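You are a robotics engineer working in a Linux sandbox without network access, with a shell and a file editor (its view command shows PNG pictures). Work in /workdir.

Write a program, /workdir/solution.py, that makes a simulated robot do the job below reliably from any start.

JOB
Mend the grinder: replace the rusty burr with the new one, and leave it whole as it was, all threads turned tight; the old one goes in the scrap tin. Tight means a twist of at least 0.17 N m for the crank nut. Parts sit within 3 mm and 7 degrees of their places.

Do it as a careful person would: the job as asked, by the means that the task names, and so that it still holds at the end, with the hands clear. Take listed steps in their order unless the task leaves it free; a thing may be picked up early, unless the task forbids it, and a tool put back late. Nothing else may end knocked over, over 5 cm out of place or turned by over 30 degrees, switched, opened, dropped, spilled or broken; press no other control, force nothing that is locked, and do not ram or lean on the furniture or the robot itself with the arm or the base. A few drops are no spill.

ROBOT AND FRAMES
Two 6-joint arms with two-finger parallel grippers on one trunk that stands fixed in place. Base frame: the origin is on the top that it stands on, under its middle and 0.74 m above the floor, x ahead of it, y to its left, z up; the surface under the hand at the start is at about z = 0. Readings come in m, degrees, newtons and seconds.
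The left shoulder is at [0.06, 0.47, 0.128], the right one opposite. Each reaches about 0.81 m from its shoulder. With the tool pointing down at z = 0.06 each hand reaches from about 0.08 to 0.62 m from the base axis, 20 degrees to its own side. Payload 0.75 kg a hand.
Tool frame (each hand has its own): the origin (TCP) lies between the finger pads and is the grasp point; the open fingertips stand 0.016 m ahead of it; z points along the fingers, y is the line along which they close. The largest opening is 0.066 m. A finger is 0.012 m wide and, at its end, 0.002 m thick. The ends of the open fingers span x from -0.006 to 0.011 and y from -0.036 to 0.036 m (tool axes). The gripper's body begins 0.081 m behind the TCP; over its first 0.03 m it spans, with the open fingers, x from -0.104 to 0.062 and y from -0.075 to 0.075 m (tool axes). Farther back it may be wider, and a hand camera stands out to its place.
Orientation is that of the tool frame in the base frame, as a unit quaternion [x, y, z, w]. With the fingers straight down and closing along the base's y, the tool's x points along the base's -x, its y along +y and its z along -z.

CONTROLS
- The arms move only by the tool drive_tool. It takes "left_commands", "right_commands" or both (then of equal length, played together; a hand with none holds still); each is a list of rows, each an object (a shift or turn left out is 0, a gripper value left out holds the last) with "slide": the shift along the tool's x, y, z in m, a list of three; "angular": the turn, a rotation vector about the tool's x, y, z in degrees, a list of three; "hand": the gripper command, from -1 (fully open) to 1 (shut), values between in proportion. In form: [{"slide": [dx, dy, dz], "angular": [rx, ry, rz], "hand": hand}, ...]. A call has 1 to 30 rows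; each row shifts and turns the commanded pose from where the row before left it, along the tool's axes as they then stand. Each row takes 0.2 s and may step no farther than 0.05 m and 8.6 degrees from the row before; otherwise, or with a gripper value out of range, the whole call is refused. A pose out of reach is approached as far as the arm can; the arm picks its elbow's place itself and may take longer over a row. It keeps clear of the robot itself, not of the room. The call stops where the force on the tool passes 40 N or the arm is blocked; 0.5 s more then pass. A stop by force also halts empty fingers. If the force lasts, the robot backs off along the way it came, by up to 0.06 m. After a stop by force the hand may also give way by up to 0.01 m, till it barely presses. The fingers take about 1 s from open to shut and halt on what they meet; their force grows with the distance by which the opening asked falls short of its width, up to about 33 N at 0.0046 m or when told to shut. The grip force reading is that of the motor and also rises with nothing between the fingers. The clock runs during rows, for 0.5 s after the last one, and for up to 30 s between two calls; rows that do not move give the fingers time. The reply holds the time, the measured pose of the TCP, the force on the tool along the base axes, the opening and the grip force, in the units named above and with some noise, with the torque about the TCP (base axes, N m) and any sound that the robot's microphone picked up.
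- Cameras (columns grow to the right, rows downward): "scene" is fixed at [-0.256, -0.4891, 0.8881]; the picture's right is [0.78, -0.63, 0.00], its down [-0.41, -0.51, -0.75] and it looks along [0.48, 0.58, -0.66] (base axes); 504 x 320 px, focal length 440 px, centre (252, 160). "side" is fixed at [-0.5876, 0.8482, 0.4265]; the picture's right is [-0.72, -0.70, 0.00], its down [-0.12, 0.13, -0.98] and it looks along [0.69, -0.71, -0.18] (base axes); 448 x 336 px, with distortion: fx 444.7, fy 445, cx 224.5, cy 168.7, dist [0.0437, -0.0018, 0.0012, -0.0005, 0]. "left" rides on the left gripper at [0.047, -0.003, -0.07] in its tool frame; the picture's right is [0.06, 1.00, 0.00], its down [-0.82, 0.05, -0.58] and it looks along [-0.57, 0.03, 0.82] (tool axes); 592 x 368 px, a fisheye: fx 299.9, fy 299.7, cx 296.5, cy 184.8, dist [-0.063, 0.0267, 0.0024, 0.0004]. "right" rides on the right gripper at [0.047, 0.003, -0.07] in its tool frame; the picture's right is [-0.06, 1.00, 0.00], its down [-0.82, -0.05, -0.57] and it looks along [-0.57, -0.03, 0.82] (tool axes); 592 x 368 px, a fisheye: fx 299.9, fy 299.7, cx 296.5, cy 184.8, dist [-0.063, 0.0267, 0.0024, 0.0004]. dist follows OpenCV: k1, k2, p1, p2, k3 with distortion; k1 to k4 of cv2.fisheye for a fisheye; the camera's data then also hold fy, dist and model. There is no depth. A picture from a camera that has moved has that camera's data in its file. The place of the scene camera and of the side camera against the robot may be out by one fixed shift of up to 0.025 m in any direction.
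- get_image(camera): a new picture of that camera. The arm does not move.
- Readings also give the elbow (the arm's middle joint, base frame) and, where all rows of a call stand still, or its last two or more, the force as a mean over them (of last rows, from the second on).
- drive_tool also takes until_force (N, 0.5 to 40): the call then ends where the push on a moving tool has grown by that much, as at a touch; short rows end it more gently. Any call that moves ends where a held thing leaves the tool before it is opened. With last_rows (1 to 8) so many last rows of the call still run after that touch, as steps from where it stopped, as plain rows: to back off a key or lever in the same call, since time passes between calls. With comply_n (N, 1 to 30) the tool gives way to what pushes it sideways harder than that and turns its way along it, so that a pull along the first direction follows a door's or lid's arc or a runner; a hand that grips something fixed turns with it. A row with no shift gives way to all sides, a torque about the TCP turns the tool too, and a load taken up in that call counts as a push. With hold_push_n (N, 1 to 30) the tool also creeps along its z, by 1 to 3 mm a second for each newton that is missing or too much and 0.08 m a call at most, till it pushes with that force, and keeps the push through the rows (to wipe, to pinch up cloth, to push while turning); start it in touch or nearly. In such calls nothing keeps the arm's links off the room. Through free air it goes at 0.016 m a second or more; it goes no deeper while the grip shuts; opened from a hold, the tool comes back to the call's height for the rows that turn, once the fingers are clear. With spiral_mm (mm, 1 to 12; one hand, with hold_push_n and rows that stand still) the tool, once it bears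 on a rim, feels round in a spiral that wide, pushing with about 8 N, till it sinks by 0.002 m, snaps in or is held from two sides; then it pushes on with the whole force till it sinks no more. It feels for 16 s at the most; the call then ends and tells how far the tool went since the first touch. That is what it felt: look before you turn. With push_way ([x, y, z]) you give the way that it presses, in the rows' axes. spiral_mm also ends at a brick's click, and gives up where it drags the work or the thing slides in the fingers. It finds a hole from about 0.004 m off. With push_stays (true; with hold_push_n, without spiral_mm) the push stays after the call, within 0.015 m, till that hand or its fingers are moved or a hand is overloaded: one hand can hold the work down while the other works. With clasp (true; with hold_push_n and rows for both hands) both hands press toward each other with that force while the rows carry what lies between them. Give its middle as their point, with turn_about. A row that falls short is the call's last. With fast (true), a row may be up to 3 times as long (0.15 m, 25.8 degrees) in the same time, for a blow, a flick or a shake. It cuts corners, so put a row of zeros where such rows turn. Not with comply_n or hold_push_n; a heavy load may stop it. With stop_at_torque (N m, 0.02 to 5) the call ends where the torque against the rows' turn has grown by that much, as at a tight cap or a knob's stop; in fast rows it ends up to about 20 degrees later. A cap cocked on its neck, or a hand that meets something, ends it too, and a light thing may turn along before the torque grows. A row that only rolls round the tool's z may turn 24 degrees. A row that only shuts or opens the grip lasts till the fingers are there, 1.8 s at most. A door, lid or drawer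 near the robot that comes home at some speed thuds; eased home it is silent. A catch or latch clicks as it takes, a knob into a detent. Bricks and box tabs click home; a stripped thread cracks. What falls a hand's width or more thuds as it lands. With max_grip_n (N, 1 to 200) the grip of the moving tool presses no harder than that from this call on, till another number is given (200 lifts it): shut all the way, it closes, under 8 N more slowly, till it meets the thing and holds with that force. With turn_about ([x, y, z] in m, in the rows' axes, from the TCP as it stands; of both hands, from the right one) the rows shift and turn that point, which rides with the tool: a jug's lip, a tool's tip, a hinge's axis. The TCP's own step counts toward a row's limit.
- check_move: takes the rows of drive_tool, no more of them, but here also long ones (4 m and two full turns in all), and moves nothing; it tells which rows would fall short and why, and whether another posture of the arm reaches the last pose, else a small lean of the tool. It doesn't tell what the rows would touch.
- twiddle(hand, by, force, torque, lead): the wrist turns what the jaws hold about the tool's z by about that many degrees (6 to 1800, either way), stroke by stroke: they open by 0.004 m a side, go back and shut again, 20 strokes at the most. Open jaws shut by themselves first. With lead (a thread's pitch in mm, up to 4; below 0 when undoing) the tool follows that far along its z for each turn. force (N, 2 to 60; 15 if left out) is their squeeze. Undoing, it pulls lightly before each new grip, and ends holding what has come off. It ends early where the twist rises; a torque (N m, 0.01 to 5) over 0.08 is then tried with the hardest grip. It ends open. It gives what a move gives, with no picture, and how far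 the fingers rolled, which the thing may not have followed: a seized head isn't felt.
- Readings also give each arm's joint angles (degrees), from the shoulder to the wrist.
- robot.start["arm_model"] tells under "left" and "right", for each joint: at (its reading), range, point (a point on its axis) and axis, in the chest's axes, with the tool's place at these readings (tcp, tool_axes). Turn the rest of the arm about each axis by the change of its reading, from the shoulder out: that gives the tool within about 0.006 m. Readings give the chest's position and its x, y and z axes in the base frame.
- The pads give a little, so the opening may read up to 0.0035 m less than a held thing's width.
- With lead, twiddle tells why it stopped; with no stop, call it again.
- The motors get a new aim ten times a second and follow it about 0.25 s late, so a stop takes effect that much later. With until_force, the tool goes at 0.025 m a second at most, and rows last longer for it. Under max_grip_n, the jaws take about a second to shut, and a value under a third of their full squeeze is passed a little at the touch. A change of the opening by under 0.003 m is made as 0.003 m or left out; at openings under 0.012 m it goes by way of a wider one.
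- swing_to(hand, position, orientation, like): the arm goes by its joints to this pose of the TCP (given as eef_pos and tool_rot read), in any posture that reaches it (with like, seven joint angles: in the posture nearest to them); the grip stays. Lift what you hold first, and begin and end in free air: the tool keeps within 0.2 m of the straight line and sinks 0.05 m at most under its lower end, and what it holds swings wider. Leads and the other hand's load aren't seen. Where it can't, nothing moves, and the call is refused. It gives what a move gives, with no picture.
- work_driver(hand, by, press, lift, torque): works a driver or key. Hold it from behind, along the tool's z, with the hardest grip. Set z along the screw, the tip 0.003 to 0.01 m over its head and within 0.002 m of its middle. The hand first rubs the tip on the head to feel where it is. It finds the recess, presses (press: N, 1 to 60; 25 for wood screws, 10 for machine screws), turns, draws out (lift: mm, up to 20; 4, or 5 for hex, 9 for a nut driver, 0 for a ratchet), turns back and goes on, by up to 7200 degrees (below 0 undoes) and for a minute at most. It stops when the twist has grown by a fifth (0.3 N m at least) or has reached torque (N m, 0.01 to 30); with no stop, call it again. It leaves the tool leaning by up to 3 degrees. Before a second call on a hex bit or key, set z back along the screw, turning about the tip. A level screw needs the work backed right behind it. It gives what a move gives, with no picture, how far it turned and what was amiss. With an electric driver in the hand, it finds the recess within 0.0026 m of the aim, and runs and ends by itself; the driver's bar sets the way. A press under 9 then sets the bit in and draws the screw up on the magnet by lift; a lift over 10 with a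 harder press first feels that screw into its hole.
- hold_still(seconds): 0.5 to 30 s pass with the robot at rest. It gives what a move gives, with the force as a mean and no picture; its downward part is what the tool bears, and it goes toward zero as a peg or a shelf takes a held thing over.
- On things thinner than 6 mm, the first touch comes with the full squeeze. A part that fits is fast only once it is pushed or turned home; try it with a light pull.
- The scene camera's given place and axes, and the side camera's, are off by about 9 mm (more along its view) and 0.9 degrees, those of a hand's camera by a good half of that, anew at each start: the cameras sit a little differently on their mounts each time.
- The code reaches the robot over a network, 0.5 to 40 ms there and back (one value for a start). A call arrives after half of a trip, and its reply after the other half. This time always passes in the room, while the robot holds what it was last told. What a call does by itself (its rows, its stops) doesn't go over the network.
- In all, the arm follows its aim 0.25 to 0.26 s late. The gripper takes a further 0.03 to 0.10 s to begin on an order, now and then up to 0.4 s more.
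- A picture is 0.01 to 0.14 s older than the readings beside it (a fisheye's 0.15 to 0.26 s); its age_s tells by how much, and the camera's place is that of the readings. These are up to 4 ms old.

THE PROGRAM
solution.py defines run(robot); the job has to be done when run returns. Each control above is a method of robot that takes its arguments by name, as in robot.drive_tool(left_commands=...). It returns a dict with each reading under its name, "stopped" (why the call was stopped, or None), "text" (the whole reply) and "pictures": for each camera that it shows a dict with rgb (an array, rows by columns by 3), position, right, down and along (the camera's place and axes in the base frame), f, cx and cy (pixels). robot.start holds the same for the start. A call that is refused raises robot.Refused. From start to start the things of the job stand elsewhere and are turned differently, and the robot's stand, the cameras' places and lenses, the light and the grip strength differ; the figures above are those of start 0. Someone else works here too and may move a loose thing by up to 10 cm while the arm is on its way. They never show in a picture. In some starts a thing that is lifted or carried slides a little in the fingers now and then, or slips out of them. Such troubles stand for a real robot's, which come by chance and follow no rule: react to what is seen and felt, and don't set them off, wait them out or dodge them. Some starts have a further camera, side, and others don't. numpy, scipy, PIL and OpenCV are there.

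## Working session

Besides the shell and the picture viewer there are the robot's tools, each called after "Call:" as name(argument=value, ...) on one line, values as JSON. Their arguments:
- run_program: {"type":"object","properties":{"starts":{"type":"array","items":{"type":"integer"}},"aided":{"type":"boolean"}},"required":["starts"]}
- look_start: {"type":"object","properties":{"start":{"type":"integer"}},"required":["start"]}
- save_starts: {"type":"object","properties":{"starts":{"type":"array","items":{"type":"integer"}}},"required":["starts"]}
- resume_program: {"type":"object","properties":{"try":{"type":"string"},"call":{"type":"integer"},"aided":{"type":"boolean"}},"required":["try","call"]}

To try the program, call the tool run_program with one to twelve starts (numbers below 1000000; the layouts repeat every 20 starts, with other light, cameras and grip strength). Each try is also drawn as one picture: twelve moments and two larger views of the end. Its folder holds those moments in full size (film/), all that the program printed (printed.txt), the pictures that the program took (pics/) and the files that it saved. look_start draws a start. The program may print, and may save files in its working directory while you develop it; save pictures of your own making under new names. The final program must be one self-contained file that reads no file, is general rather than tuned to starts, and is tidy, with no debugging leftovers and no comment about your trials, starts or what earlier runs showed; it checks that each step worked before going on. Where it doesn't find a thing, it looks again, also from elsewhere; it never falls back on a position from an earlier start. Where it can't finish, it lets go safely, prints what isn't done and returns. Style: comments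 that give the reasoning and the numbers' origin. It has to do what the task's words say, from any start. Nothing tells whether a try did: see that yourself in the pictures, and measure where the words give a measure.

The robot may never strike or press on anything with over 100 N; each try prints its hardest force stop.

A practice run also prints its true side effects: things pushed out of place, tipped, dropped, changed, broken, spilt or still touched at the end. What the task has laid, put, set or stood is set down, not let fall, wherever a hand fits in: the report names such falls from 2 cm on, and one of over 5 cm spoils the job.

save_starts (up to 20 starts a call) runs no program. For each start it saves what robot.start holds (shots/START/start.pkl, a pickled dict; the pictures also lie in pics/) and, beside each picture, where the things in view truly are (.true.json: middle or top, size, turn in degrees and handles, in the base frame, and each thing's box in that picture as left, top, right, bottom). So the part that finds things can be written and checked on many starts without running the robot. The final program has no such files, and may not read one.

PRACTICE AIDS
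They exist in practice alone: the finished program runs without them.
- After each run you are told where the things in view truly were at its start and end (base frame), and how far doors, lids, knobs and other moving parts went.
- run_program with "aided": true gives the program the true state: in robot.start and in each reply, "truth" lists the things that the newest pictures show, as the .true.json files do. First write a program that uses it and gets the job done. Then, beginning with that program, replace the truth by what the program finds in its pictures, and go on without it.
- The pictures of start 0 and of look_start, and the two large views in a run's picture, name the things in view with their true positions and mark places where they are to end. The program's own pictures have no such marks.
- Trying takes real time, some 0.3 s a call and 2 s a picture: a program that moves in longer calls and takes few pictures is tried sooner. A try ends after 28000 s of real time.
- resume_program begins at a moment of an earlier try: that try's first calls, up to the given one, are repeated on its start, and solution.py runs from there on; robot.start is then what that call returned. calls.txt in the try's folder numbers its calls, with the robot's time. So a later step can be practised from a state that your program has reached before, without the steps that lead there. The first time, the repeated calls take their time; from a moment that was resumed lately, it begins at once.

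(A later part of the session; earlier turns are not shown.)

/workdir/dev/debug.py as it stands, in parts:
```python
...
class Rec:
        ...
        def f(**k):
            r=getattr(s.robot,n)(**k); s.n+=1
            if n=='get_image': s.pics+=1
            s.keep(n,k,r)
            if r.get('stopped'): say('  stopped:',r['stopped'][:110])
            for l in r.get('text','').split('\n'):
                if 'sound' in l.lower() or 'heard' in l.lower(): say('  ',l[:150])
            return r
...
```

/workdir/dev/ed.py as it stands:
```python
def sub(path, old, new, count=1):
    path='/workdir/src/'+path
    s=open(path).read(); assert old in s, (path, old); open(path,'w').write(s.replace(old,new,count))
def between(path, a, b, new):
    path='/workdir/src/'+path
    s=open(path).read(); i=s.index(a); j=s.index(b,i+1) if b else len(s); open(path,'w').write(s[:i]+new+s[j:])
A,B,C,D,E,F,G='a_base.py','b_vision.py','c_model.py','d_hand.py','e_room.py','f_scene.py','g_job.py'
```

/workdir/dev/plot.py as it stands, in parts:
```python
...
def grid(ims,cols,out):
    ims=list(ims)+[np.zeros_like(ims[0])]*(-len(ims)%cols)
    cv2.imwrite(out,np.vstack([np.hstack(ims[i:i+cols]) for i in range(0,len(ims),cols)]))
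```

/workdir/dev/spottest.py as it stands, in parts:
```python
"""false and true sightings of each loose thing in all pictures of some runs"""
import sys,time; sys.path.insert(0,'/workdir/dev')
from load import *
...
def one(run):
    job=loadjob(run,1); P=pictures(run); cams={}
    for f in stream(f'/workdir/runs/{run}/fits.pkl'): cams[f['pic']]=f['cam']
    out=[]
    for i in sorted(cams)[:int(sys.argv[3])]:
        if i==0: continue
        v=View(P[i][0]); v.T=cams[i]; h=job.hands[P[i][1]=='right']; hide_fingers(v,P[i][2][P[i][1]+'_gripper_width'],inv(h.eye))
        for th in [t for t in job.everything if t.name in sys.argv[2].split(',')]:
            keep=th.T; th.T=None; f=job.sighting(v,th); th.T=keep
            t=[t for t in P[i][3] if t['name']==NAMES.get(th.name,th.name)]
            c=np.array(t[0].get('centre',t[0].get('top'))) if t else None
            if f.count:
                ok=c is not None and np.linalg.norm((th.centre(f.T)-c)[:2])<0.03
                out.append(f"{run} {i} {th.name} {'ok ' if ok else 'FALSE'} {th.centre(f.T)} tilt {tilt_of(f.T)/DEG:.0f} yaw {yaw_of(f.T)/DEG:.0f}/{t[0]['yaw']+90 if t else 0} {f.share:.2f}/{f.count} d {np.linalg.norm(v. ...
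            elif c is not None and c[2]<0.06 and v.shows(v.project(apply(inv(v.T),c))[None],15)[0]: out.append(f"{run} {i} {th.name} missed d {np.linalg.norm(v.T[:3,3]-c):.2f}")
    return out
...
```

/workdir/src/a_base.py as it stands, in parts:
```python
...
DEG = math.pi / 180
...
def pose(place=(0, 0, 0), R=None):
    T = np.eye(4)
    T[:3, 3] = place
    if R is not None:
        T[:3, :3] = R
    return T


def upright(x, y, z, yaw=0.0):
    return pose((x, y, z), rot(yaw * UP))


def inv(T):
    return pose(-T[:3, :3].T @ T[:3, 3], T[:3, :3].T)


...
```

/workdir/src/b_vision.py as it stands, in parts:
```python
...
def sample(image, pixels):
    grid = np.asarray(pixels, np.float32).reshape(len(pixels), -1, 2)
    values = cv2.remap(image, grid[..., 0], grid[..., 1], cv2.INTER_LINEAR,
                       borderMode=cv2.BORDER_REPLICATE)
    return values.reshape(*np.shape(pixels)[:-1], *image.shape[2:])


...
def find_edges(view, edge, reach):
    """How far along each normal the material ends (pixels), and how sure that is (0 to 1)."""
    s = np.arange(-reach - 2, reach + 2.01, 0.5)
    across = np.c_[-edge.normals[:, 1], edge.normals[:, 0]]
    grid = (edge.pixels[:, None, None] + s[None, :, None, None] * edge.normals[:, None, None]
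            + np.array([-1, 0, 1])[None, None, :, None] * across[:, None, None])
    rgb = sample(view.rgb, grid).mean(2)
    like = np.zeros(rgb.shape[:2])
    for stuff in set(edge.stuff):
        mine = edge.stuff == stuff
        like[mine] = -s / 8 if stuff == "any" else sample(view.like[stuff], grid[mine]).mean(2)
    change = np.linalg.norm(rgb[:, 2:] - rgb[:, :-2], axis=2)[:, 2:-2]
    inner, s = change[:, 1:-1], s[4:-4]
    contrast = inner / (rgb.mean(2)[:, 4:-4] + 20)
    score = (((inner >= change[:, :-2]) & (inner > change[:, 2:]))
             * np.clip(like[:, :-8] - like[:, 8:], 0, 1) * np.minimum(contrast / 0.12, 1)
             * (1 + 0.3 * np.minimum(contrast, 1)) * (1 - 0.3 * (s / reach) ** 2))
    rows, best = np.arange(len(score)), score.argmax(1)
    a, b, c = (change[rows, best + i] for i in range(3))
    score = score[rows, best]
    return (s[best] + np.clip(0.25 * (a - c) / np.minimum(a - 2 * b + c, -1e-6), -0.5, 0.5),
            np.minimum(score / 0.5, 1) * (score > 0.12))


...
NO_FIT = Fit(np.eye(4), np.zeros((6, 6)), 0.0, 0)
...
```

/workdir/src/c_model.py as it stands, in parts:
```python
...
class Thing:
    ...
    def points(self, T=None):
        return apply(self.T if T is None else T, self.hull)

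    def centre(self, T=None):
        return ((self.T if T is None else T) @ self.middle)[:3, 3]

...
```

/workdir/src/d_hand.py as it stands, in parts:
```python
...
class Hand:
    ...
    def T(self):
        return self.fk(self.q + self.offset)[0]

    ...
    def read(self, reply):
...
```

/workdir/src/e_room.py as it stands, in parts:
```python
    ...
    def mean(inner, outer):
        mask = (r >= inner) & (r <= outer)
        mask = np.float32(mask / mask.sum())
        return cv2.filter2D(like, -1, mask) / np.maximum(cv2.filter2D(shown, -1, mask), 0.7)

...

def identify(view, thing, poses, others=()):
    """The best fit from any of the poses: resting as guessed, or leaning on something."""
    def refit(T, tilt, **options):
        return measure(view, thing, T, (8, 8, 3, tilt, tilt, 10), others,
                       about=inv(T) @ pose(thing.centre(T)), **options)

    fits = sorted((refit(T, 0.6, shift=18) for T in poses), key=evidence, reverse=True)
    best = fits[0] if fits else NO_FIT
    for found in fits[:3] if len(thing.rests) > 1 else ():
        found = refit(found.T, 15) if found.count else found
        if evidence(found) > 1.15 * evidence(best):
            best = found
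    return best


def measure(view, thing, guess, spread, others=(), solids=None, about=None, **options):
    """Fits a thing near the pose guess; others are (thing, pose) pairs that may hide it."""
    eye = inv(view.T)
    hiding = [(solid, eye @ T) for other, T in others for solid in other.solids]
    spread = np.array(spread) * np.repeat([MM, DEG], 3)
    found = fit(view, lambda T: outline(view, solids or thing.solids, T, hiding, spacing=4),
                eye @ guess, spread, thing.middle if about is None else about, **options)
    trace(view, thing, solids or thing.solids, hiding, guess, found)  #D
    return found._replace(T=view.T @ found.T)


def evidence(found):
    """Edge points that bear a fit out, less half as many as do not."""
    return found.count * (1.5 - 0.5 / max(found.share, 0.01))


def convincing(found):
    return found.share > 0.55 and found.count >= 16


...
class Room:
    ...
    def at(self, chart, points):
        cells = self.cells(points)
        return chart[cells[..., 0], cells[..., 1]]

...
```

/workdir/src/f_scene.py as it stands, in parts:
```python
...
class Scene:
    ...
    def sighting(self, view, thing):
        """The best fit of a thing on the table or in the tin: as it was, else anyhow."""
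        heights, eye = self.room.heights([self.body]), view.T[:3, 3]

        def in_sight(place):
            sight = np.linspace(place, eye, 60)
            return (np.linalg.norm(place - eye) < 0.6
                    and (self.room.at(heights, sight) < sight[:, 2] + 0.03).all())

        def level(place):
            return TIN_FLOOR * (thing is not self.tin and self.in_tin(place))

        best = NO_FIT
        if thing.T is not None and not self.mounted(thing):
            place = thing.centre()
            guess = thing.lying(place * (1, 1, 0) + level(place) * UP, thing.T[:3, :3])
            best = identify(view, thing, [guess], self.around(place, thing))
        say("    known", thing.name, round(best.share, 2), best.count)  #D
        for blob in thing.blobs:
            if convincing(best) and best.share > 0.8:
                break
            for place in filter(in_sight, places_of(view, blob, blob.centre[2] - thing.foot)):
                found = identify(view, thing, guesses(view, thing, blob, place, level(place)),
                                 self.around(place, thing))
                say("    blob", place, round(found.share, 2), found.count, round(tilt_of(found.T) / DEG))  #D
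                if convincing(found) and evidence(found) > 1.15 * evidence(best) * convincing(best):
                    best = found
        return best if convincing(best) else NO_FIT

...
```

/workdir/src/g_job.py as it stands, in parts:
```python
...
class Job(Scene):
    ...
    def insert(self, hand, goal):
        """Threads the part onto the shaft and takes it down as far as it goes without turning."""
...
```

View /workdir/v/a.png

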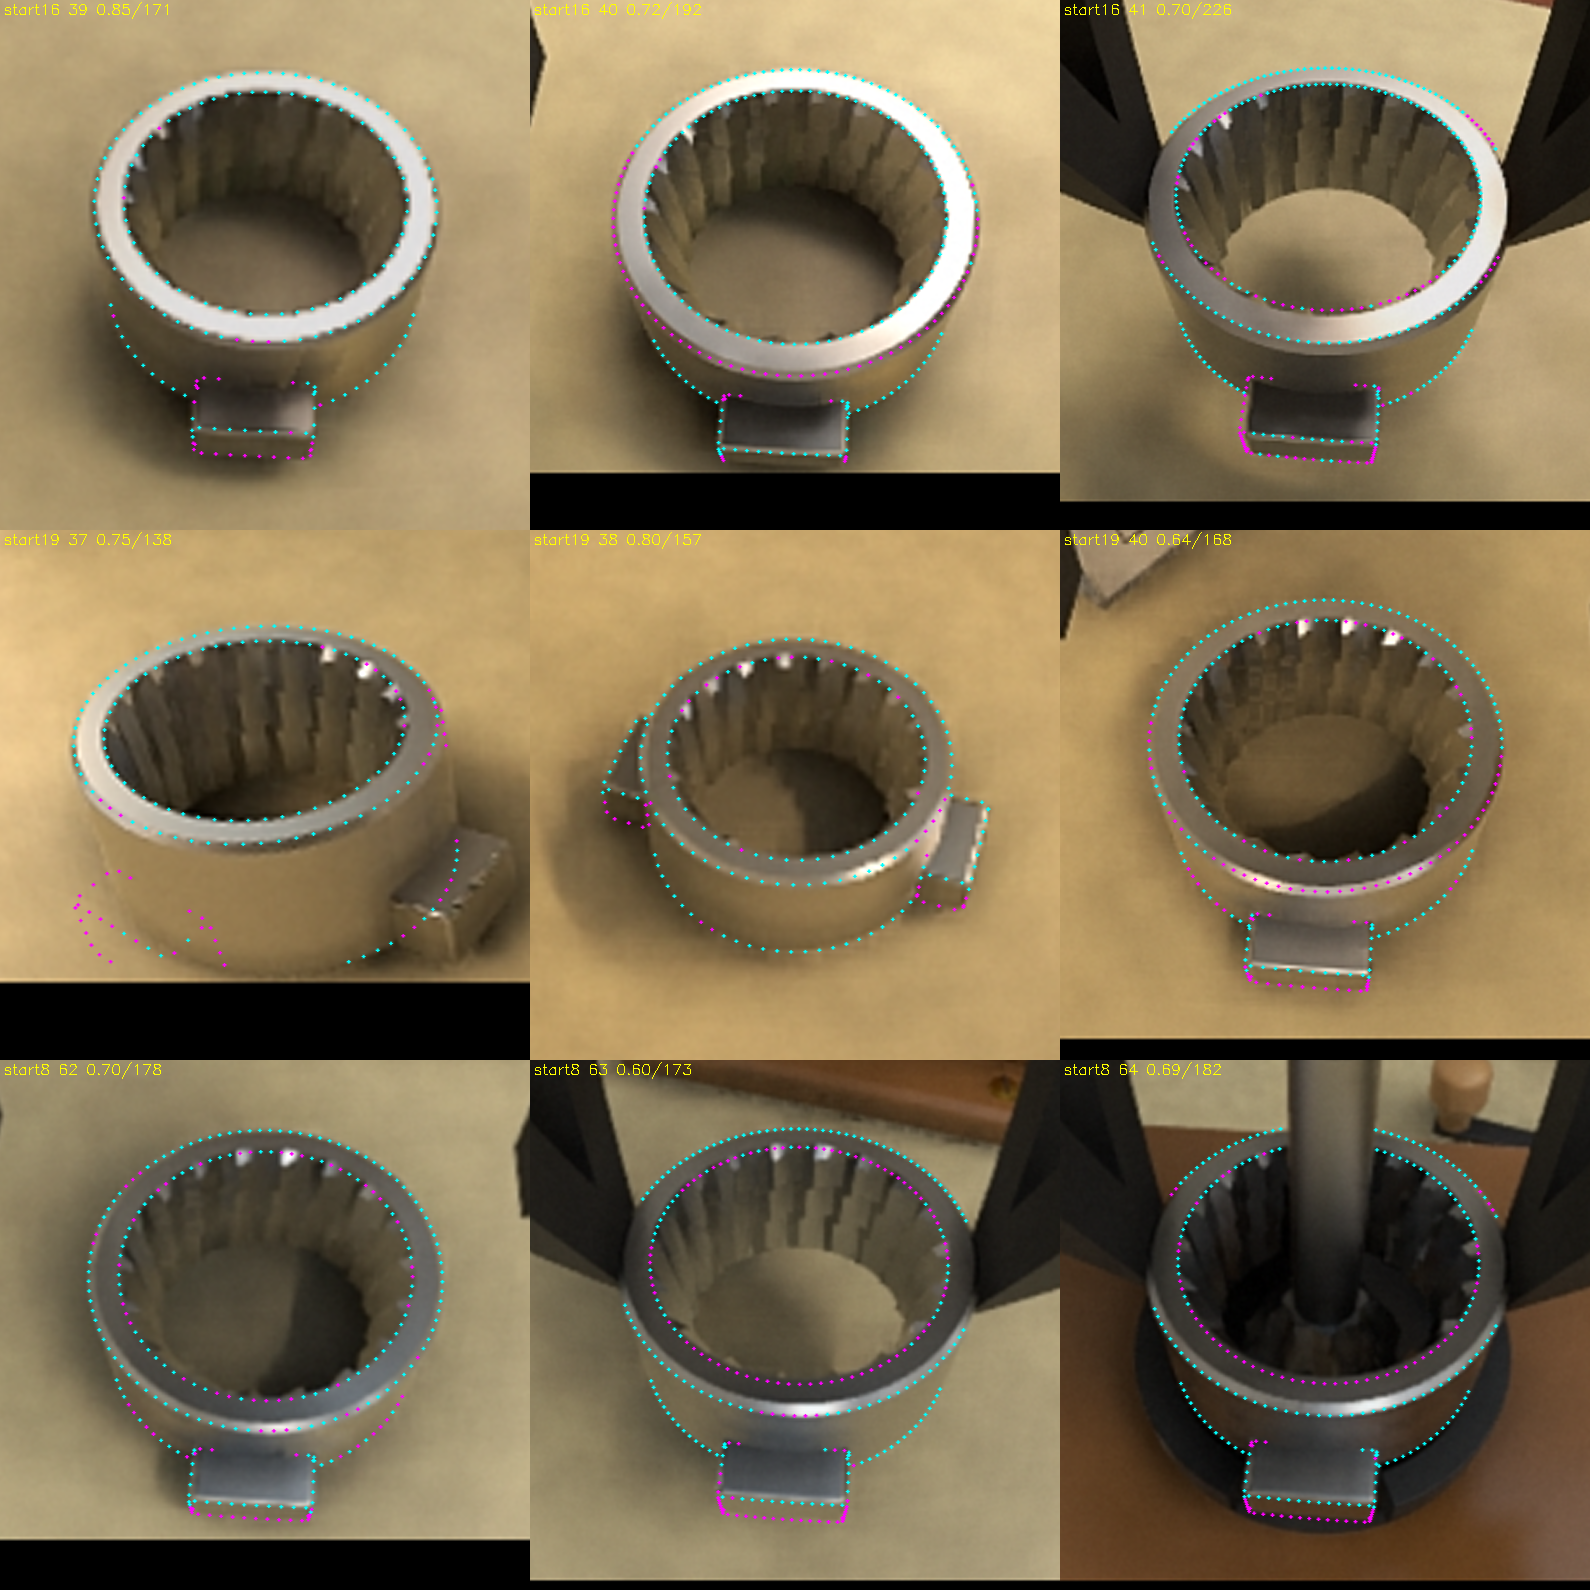

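```bash
cd /workdir; cat > /tmp/e5.py <<'EOF'
import sys; sys.path.insert(0,'/workdir/dev')
from ed import *
sub(B,'''        like[mine] = -s / 8 if stuff == "any" else sample(view.like[stuff], grid[mine]).mean(2)
''','''        # Steel takes the colour of what it mirrors, so any edge will do for it.
        like[mine] = (-s / 8 if stuff in ("any", "steel")
                      else sample(view.like[stuff], grid[mine]).mean(2))
''')
between(E,"def identify","def measure",'''def identify(view, thing, poses, others=()):
    """The best fit from any of the poses: resting as guessed, or leaning on something. A ring
    fits nearly as well at any turn, so all turns are tried for its ears or its bar."""
    def refit(T, tilt=0.6, **options):
        return measure(view, thing, T, (8, 8, 3, tilt, tilt, 10), others,
                       about=inv(T) @ pose(thing.centre(T)), **options)

    fits = sorted((refit(T, shift=18) for T in poses), key=evidence, reverse=True)
    fits = [found for found in fits[:3] if found.count]
    if not fits or len(thing.rests) == 1:
        return fits[0] if fits else NO_FIT
    for found in fits[:2] if thing.period == math.pi else ():
        if abs(found.T[2, 2]) > 0.9:
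            fits += [refit(found.T @ upright(0, 0, 0, turn * DEG)) for turn in range(15, 180, 15)]
    best = max(fits, key=evidence)
    leaning = max((refit(found.T, 15) for found in [best] + fits[:3] if found.count), key=evidence)
    return leaning if evidence(leaning) > 1.15 * evidence(best) else best


''')
sub(F,'''                if convincing(found) and evidence(found) > 1.15 * evidence(best) * convincing(best):
''','''                points = thing.points(found.T)
                found = found._replace(info=(self.room.at(heights, points) - points[:, 2]).max())
                if convincing(found) and evidence(found) > 1.15 * evidence(best) * convincing(best):
''')
s=open('/workdir/dev/spottest.py').read()
s=s.replace('''d {np.linalg.norm(v.T[:3,3]-th.centre(f.T)):.2f}")''','''d {np.linalg.norm(v.T[:3,3]-th.centre(f.T)):.2f} in {f.info*1000:.0f}")''')
open('/workdir/dev/spottest.py','w').write(s)
EOF
python3 /tmp/e5.py; time OMP_NUM_THREADS=1 python3 dev/spottest.py '024_*' 'new burr' 36
```

```text
024_start10 1 new burr ok  [0.23 0.16 0.02] tilt 90 yaw 62/-48.0 0.79/31 d 0.48 in 4
024_start10 2 new burr ok  [0.24 0.15 0.01] tilt 0 yaw 173/-48.0 0.76/19 d 0.50 in 1
024_start10 3 new burr FALSE [0.53 0.1  0.03] tilt 82 yaw -145/-48.0 0.55/32 d 0.51 in 69
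024_start10 6 new burr ok  [0.23 0.13 0.01] tilt 0 yaw 147/-48.0 0.96/23 d 0.36 in 0
024_start10 8 new burr ok  [0.23 0.15 0.01] tilt 0 yaw 131/-48.0 0.95/79 d 0.37 in 3
024_start10 10 new burr ok  [0.23 0.15 0.01] tilt 0 yaw -48/-48.0 0.89/62 d 0.44 in 1
024_start10 11 new burr missed d 0.52
024_start10 12 new burr ok  [0.23 0.15 0.01] tilt 0 yaw 132/-48.0 0.71/32 d 0.36 in 1
024_start10 13 new burr ok  [0.23 0.15 0.01] tilt 0 yaw 104/-48.0 0.76/48 d 0.34 in 3
024_start10 17 new burr missed d 0.56
024_start10 18 new burr ok  [0.23 0.16 0.01] tilt 0 yaw 128/-48.0 0.79/37 d 0.42 in 1
024_start10 19 new burr missed d 0.33
024_start10 20 new burr FALSE [ 0.52 -0.06  0.03] tilt 90 yaw -60/-48.0 0.68/17 d 0.38 in 47
024_start10 21 new burr FALSE [0.48 0.14 0.03] tilt 81 yaw 25/-48.0 0.63/19 d 0.48 in -2
024_start10 22 new burr FALSE [0.53 0.04 0.01] tilt 0 yaw -114/-48.0 0.67/18 d 0.53 in 105
024_start10 23 new burr FALSE [0.12 0.24 0.02] tilt 90 yaw 80/-48.0 0.70/23 d 0.51 in 2
024_start10 24 new burr ok  [0.23 0.15 0.01] tilt 180 yaw 145/-48.0 0.89/17 d 0.38 in 2
024_start10 25 new burr missed d 0.31
024_start10 26 new burr missed d 0.37
024_start10 27 new burr FALSE [ 0.52 -0.06  0.02] tilt 90 yaw 118/-48.0 0.66/29 d 0.19 in 72
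024_start10 28 new burr missed d 0.34
024_start10 29 new burr FALSE [0.53 0.12 0.01] tilt 180 yaw -151/-48.0 0.64/27 d 0.51 in 67
024_start10 30 new burr ok  [0.23 0.15 0.01] tilt 180 yaw 14/-48.0 0.81/17 d 0.38 in 1
024_start10 31 new burr FALSE [0.24 0.37 0.02] tilt 0 yaw 90/-48.0 0.67/39 d 0.47 in -5
024_start10 32 new burr ok  [0.23 0.16 0.03] tilt 90 yaw -107/-48.0 0.62/41 d 0.34 in -1
024_start10 33 new burr FALSE [0.51 0.08 0.  ] tilt 180 yaw -146/-48.0 0.72/41 d 0.39 in 22
024_start10 34 new burr FALSE [0.5  0.05 0.  ] tilt 180 yaw 44/-48.0 0.59/32 d 0.41 in 16
024_start16 2 new burr ok  [0.08 0.24 0.01] tilt 9 yaw 58/-77.0 0.80/33 d 0.47 in 6
024_start16 6 new burr ok  [0.06 0.24 0.01] tilt 0 yaw 104/-77.0 0.84/42 d 0.52 in 3
024_start16 7 new burr ok  [0.07 0.25 0.01] tilt 0 yaw -80/-77.0 0.90/53 d 0.52 in 3
024_start16 8 new burr FALSE [0.46 0.01 0.01] tilt 0 yaw -166/-77.0 0.57/42 d 0.41 in 116
024_start16 10 new burr FALSE [ 0.4  -0.16  0.02] tilt 90 yaw 38/-77.0 0.72/28 d 0.47 in 64
024_start16 11 new burr FALSE [0.52 0.21 0.01] tilt 180 yaw 58/-77.0 0.56/38 d 0.38 in 99
024_start16 12 new burr FALSE [0.44 0.03 0.01] tilt 180 yaw 150/-77.0 0.59/29 d 0.37 in 39
024_start16 14 new burr FALSE [-0.07 -0.24  0.02] tilt 90 yaw -67/-77.0 0.76/16 d 0.57 in 0
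024_start16 15 new burr FALSE [0.49 0.06 0.01] tilt 0 yaw 95/-77.0 0.60/41 d 0.42 in 156
024_start16 16 new burr FALSE [0.47 0.07 0.03] tilt 90 yaw -49/-77.0 0.65/22 d 0.38 in 67
024_start16 17 new burr FALSE [0.44 0.   0.01] tilt 0 yaw 64/-77.0 0.58/34 d 0.34 in 88
024_start16 18 new burr FALSE [0.16 0.45 0.02] tilt 95 yaw 148/-77.0 0.59/27 d 0.54 in 35
024_start16 21 new burr FALSE [0.47 0.09 0.01] tilt 177 yaw 59/-77.0 0.66/25 d 0.47 in 68
024_start16 22 new burr FALSE [ 0.43 -0.05  0.02] tilt 12 yaw 153/-77.0 0.57/39 d 0.38 in 68
024_start16 27 new burr ok  [0.07 0.24 0.  ] tilt 1 yaw 104/-77.0 0.97/94 d 0.33 in 7
024_start16 30 new burr FALSE [0.42 0.07 0.02] tilt 90 yaw -100/-77.0 0.74/29 d 0.32 in 1
024_start16 31 new burr FALSE [0.52 0.18 0.02] tilt 0 yaw 156/-77.0 0.60/44 d 0.36 in 119
024_start16 35 new burr ok  [0.06 0.25 0.01] tilt 0 yaw 103/-77.0 0.86/65 d 0.39 in 2
024_start16 36 new burr ok  [0.07 0.25 0.01] tilt 0 yaw 103/-77.0 0.91/61 d 0.44 in 4
024_start16 37 new burr FALSE [ 0.43 -0.03  0.  ] tilt 180 yaw 46/-77.0 0.58/31 d 0.37 in 67
024_start16 39 new burr ok  [0.07 0.24 0.01] tilt 1 yaw 102/-77.0 0.97/183 d 0.16 in 3
024_start18 2 new burr missed d 0.46
024_start18 6 new burr FALSE [0.12 0.23 0.01] tilt 15 yaw 112/-13.0 0.74/43 d 0.51 in 9
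024_start18 7 new burr ok  [0.1  0.26 0.01] tilt 0 yaw -21/-13.0 0.89/57 d 0.46 in 4
024_start18 8 new burr ok  [0.1  0.26 0.01] tilt 0 yaw 169/-13.0 0.89/48 d 0.52 in 3
024_start18 10 new burr ok  [0.1  0.26 0.01] tilt 0 yaw -162/-13.0 0.73/36 d 0.57 in 2
024_start18 11 new burr ok  [0.1  0.26 0.01] tilt 0 yaw 97/-13.0 0.87/46 d 0.32 in 2
024_start18 12 new burr FALSE [0.45 0.19 0.02] tilt 0 yaw 134/-13.0 0.58/52 d 0.35 in 143
024_start18 17 new burr FALSE [0.44 0.24 0.02] tilt 90 yaw 22/-13.0 0.57/28 d 0.43 in 56
024_start18 21 new burr FALSE [ 0.29 -0.15  0.03] tilt 90 yaw 40/-13.0 0.83/19 d 0.43 in -5
024_start18 23 new burr FALSE [0.41 0.08 0.03] tilt 90 yaw 103/-13.0 0.62/24 d 0.38 in 67
024_start18 28 new burr FALSE [0.39 0.09 0.01] tilt 180 yaw 67/-13.0 0.57/47 d 0.30 in 31
024_start18 31 new burr ok  [0.1  0.26 0.01] tilt 0 yaw 167/-13.0 1.00/29 d 0.36 in 1
024_start18 35 new burr FALSE [0.4  0.08 0.03] tilt 100 yaw 145/-13.0 0.56/38 d 0.19 in 29
024_start19 1 new burr ok  [0.33 0.16 0.01] tilt 0 yaw -131/231.0 0.81/26 d 0.51 in 2
024_start19 2 new burr ok  [0.35 0.16 0.01] tilt 0 yaw 53/231.0 0.76/22 d 0.54 in 1
024_start19 3 new burr ok  [0.35 0.16 0.01] tilt 0 yaw 51/231.0 0.87/48 d 0.52 in 2
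024_start19 6 new burr ok  [0.35 0.16 0.01] tilt 0 yaw 48/231.0 0.98/65 d 0.39 in 1
024_start19 8 new burr ok  [0.34 0.16 0.01] tilt 0 yaw 51/231.0 0.96/68 d 0.44 in 3
024_start19 10 new burr ok  [0.34 0.16 0.01] tilt 0 yaw -125/231.0 0.85/52 d 0.49 in 2
024_start19 11 new burr ok  [0.34 0.16 0.01] tilt 0 yaw 51/231.0 0.92/76 d 0.36 in 2
024_start19 12 new burr FALSE [ 0.47 -0.03  0.02] tilt 100 yaw -133/231.0 0.78/25 d 0.39 in 3
024_start19 13 new burr FALSE [ 0.47 -0.01  0.02] tilt 90 yaw 121/231.0 0.63/34 d 0.37 in -0
024_start19 16 new burr FALSE [0.47 0.02 0.01] tilt 13 yaw 131/231.0 0.73/35 d 0.43 in 2
024_start19 17 new burr ok  [0.35 0.16 0.01] tilt 0 yaw -93/231.0 0.92/58 d 0.40 in 2
024_start19 18 new burr FALSE [ 0.26 -0.27  0.03] tilt 80 yaw 171/231.0 0.76/37 d 0.48 in -6
024_start19 20 new burr FALSE [ 0.53 -0.17  0.03] tilt 90 yaw 4/231.0 0.59/22 d 0.44 in 61
024_start19 21 new burr FALSE [0.36 0.2  0.02] tilt 90 yaw -98/231.0 0.74/20 d 0.30 in 3
024_start19 22 new burr ok  [0.34 0.16 0.01] tilt 0 yaw -129/231.0 0.94/61 d 0.32 in 1
024_start19 23 new burr FALSE [0.45 0.19 0.03] tilt 93 yaw -109/231.0 0.64/36 d 0.44 in -1
024_start19 25 new burr FALSE [ 0.48 -0.06  0.03] tilt 90 yaw -111/231.0 0.56/35 d 0.35 in -1
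024_start19 26 new burr FALSE [ 0.49 -0.1   0.03] tilt 78 yaw 6/231.0 0.71/36 d 0.42 in -4
024_start19 28 new burr FALSE [0.43 0.18 0.03] tilt 83 yaw 57/231.0 0.59/32 d 0.33 in -1
024_start19 29 new burr FALSE [ 0.48 -0.11  0.03] tilt 112 yaw 171/231.0 0.55/27 d 0.42 in -2
024_start19 30 new burr ok  [0.34 0.17 0.01] tilt 0 yaw 52/231.0 0.86/69 d 0.40 in 4
024_start19 31 new burr ok  [0.35 0.17 0.01] tilt 0 yaw -133/231.0 0.73/55 d 0.31 in 3
024_start19 37 new burr ok  [0.34 0.17 0.01] tilt 1 yaw 51/231.0 0.90/163 d 0.16 in 3
024_start19 38 new burr ok  [0.34 0.17 0.01] tilt 0 yaw 51/231.0 0.88/168 d 0.18 in 3
024_start19 39 new burr ok  [0.34 0.16 0.01] tilt 0 yaw 50/231.0 0.87/151 d 0.18 in 1
024_start19 40 new burr ok  [0.34 0.16 0.01] tilt 1 yaw 50/231.0 0.87/216 d 0.12 in 2
024_start19 41 new burr FALSE [ 0.47 -0.06  0.03] tilt 90 yaw 28/231.0 0.55/32 d 0.33 in -1
024_start6 6 new burr ok  [0.16 0.37 0.01] tilt 0 yaw -94/-88.0 0.88/43 d 0.59 in 33
024_start6 7 new burr FALSE [ 0.36 -0.07  0.01] tilt 0 yaw 99/-88.0 0.59/45 d 0.43 in 139
024_start6 8 new burr missed d 0.64
024_start6 10 new burr FALSE [ 0.34 -0.08  0.03] tilt 90 yaw 88/-88.0 0.73/27 d 0.50 in 64
024_start6 12 new burr FALSE [ 0.33 -0.06  0.02] tilt 101 yaw -144/-88.0 0.59/22 d 0.39 in 9
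024_start6 14 new burr ok  [0.17 0.36 0.01] tilt 0 yaw 92/-88.0 0.88/57 d 0.45 in 34
024_start6 15 new burr FALSE [0.36 0.31 0.03] tilt 90 yaw 116/-88.0 0.76/16 d 0.17 in 68
024_start6 18 new burr FALSE [ 0.35 -0.05  0.02] tilt 90 yaw -75/-88.0 0.70/23 d 0.38 in 65
024_start6 19 new burr FALSE [ 0.33 -0.03  0.03] tilt 96 yaw -26/-88.0 0.56/36 d 0.31 in 1
024_start6 20 new burr FALSE [ 0.34 -0.09  0.03] tilt 100 yaw -93/-88.0 0.76/22 d 0.35 in 62
024_start6 21 new burr FALSE [-0.11 -0.06  0.02] tilt 88 yaw 124/-88.0 0.65/24 d 0.41 in 2
024_start6 22 new burr FALSE [0.36 0.14 0.03] tilt 90 yaw 87/-88.0 0.68/23 d 0.33 in 67
024_start6 23 new burr FALSE [0.35 0.09 0.01] tilt 0 yaw 81/-88.0 0.63/26 d 0.50 in 95
024_start6 24 new burr FALSE [ 0.35 -0.07  0.01] tilt 180 yaw 160/-88.0 0.62/25 d 0.39 in 82
024_start6 27 new burr FALSE [0.38 0.33 0.03] tilt 97 yaw 49/-88.0 0.58/49 d 0.21 in 105
024_start6 28 new burr FALSE [0.37 0.31 0.03] tilt 90 yaw -91/-88.0 0.64/23 d 0.28 in 80
024_start6 30 new burr ok  [0.17 0.37 0.01] tilt 0 yaw 91/-88.0 0.91/49 d 0.52 in 33
024_start6 31 new burr ok  [0.17 0.37 0.01] tilt 0 yaw 101/-88.0 0.81/51 d 0.44 in 35
024_start6 32 new burr ok  [0.17 0.37 0.01] tilt 0 yaw 111/-88.0 0.82/51 d 0.48 in 33
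024_start6 33 new burr FALSE [ 0.34 -0.02  0.01] tilt 1 yaw 15/-88.0 0.62/32 d 0.34 in 36
024_start6 34 new burr FALSE [ 0.34 -0.05  0.01] tilt 180 yaw -14/-88.0 0.57/34 d 0.36 in 50
024_start8 3 new burr ok  [0.28 0.26 0.01] tilt 0 yaw 12/193.0 0.94/66 d 0.44 in 2
024_start8 6 new burr FALSE [0.43 0.08 0.01] tilt 0 yaw 139/193.0 0.59/34 d 0.50 in 89
024_start8 7 new burr ok  [0.28 0.26 0.01] tilt 0 yaw -152/193.0 0.85/33 d 0.50 in 1
024_start8 8 new burr missed d 0.52
024_start8 10 new burr ok  [0.28 0.26 0.01] tilt 0 yaw 154/193.0 0.77/33 d 0.56 in 2
024_start8 11 new burr ok  [0.28 0.26 0.01] tilt 0 yaw -169/193.0 0.94/92 d 0.34 in 4
024_start8 15 new burr ok  [0.28 0.26 0.01] tilt 0 yaw -167/193.0 0.94/92 d 0.34 in 4
024_start8 17 new burr FALSE [ 0.45 -0.1   0.02] tilt 105 yaw 57/193.0 0.76/28 d 0.41 in 150
024_start8 19 new burr ok  [0.28 0.26 0.01] tilt 0 yaw 12/193.0 0.93/92 d 0.34 in 3
024_start8 22 new burr ok  [0.29 0.23 0.02] tilt 90 yaw 88/193.0 0.69/20 d 0.33 in 2
024_start8 24 new burr ok  [0.28 0.26 0.01] tilt 1 yaw -168/193.0 0.92/108 d 0.26 in 4
024_start8 26 new burr FALSE [ 0.28 -0.18  0.02] tilt 90 yaw 56/193.0 0.57/33 d 0.50 in 4
024_start8 29 new burr FALSE [ 0.43 -0.06  0.01] tilt 180 yaw -93/193.0 0.61/25 d 0.34 in 95
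024_start8 31 new burr ok  [0.28 0.26 0.01] tilt 0 yaw 12/193.0 0.86/72 d 0.37 in 2
024_start8 35 new burr ok  [0.28 0.26 0.01] tilt 0 yaw 11/193.0 0.88/65 d 0.24 in 1
024_start8 36 new burr ok  [0.28 0.25 0.01] tilt 0 yaw -168/193.0 0.93/99 d 0.29 in 4
024_start8 38 new burr ok  [0.28 0.26 0.01] tilt 0 yaw 11/193.0 0.84/26 d 0.32 in 0
024_start8 39 new burr ok  [0.28 0.25 0.01] tilt 0 yaw -169/193.0 0.91/91 d 0.32 in 4
real	2m10.406s
user	3m50.455s
sys	0m0.968s
```

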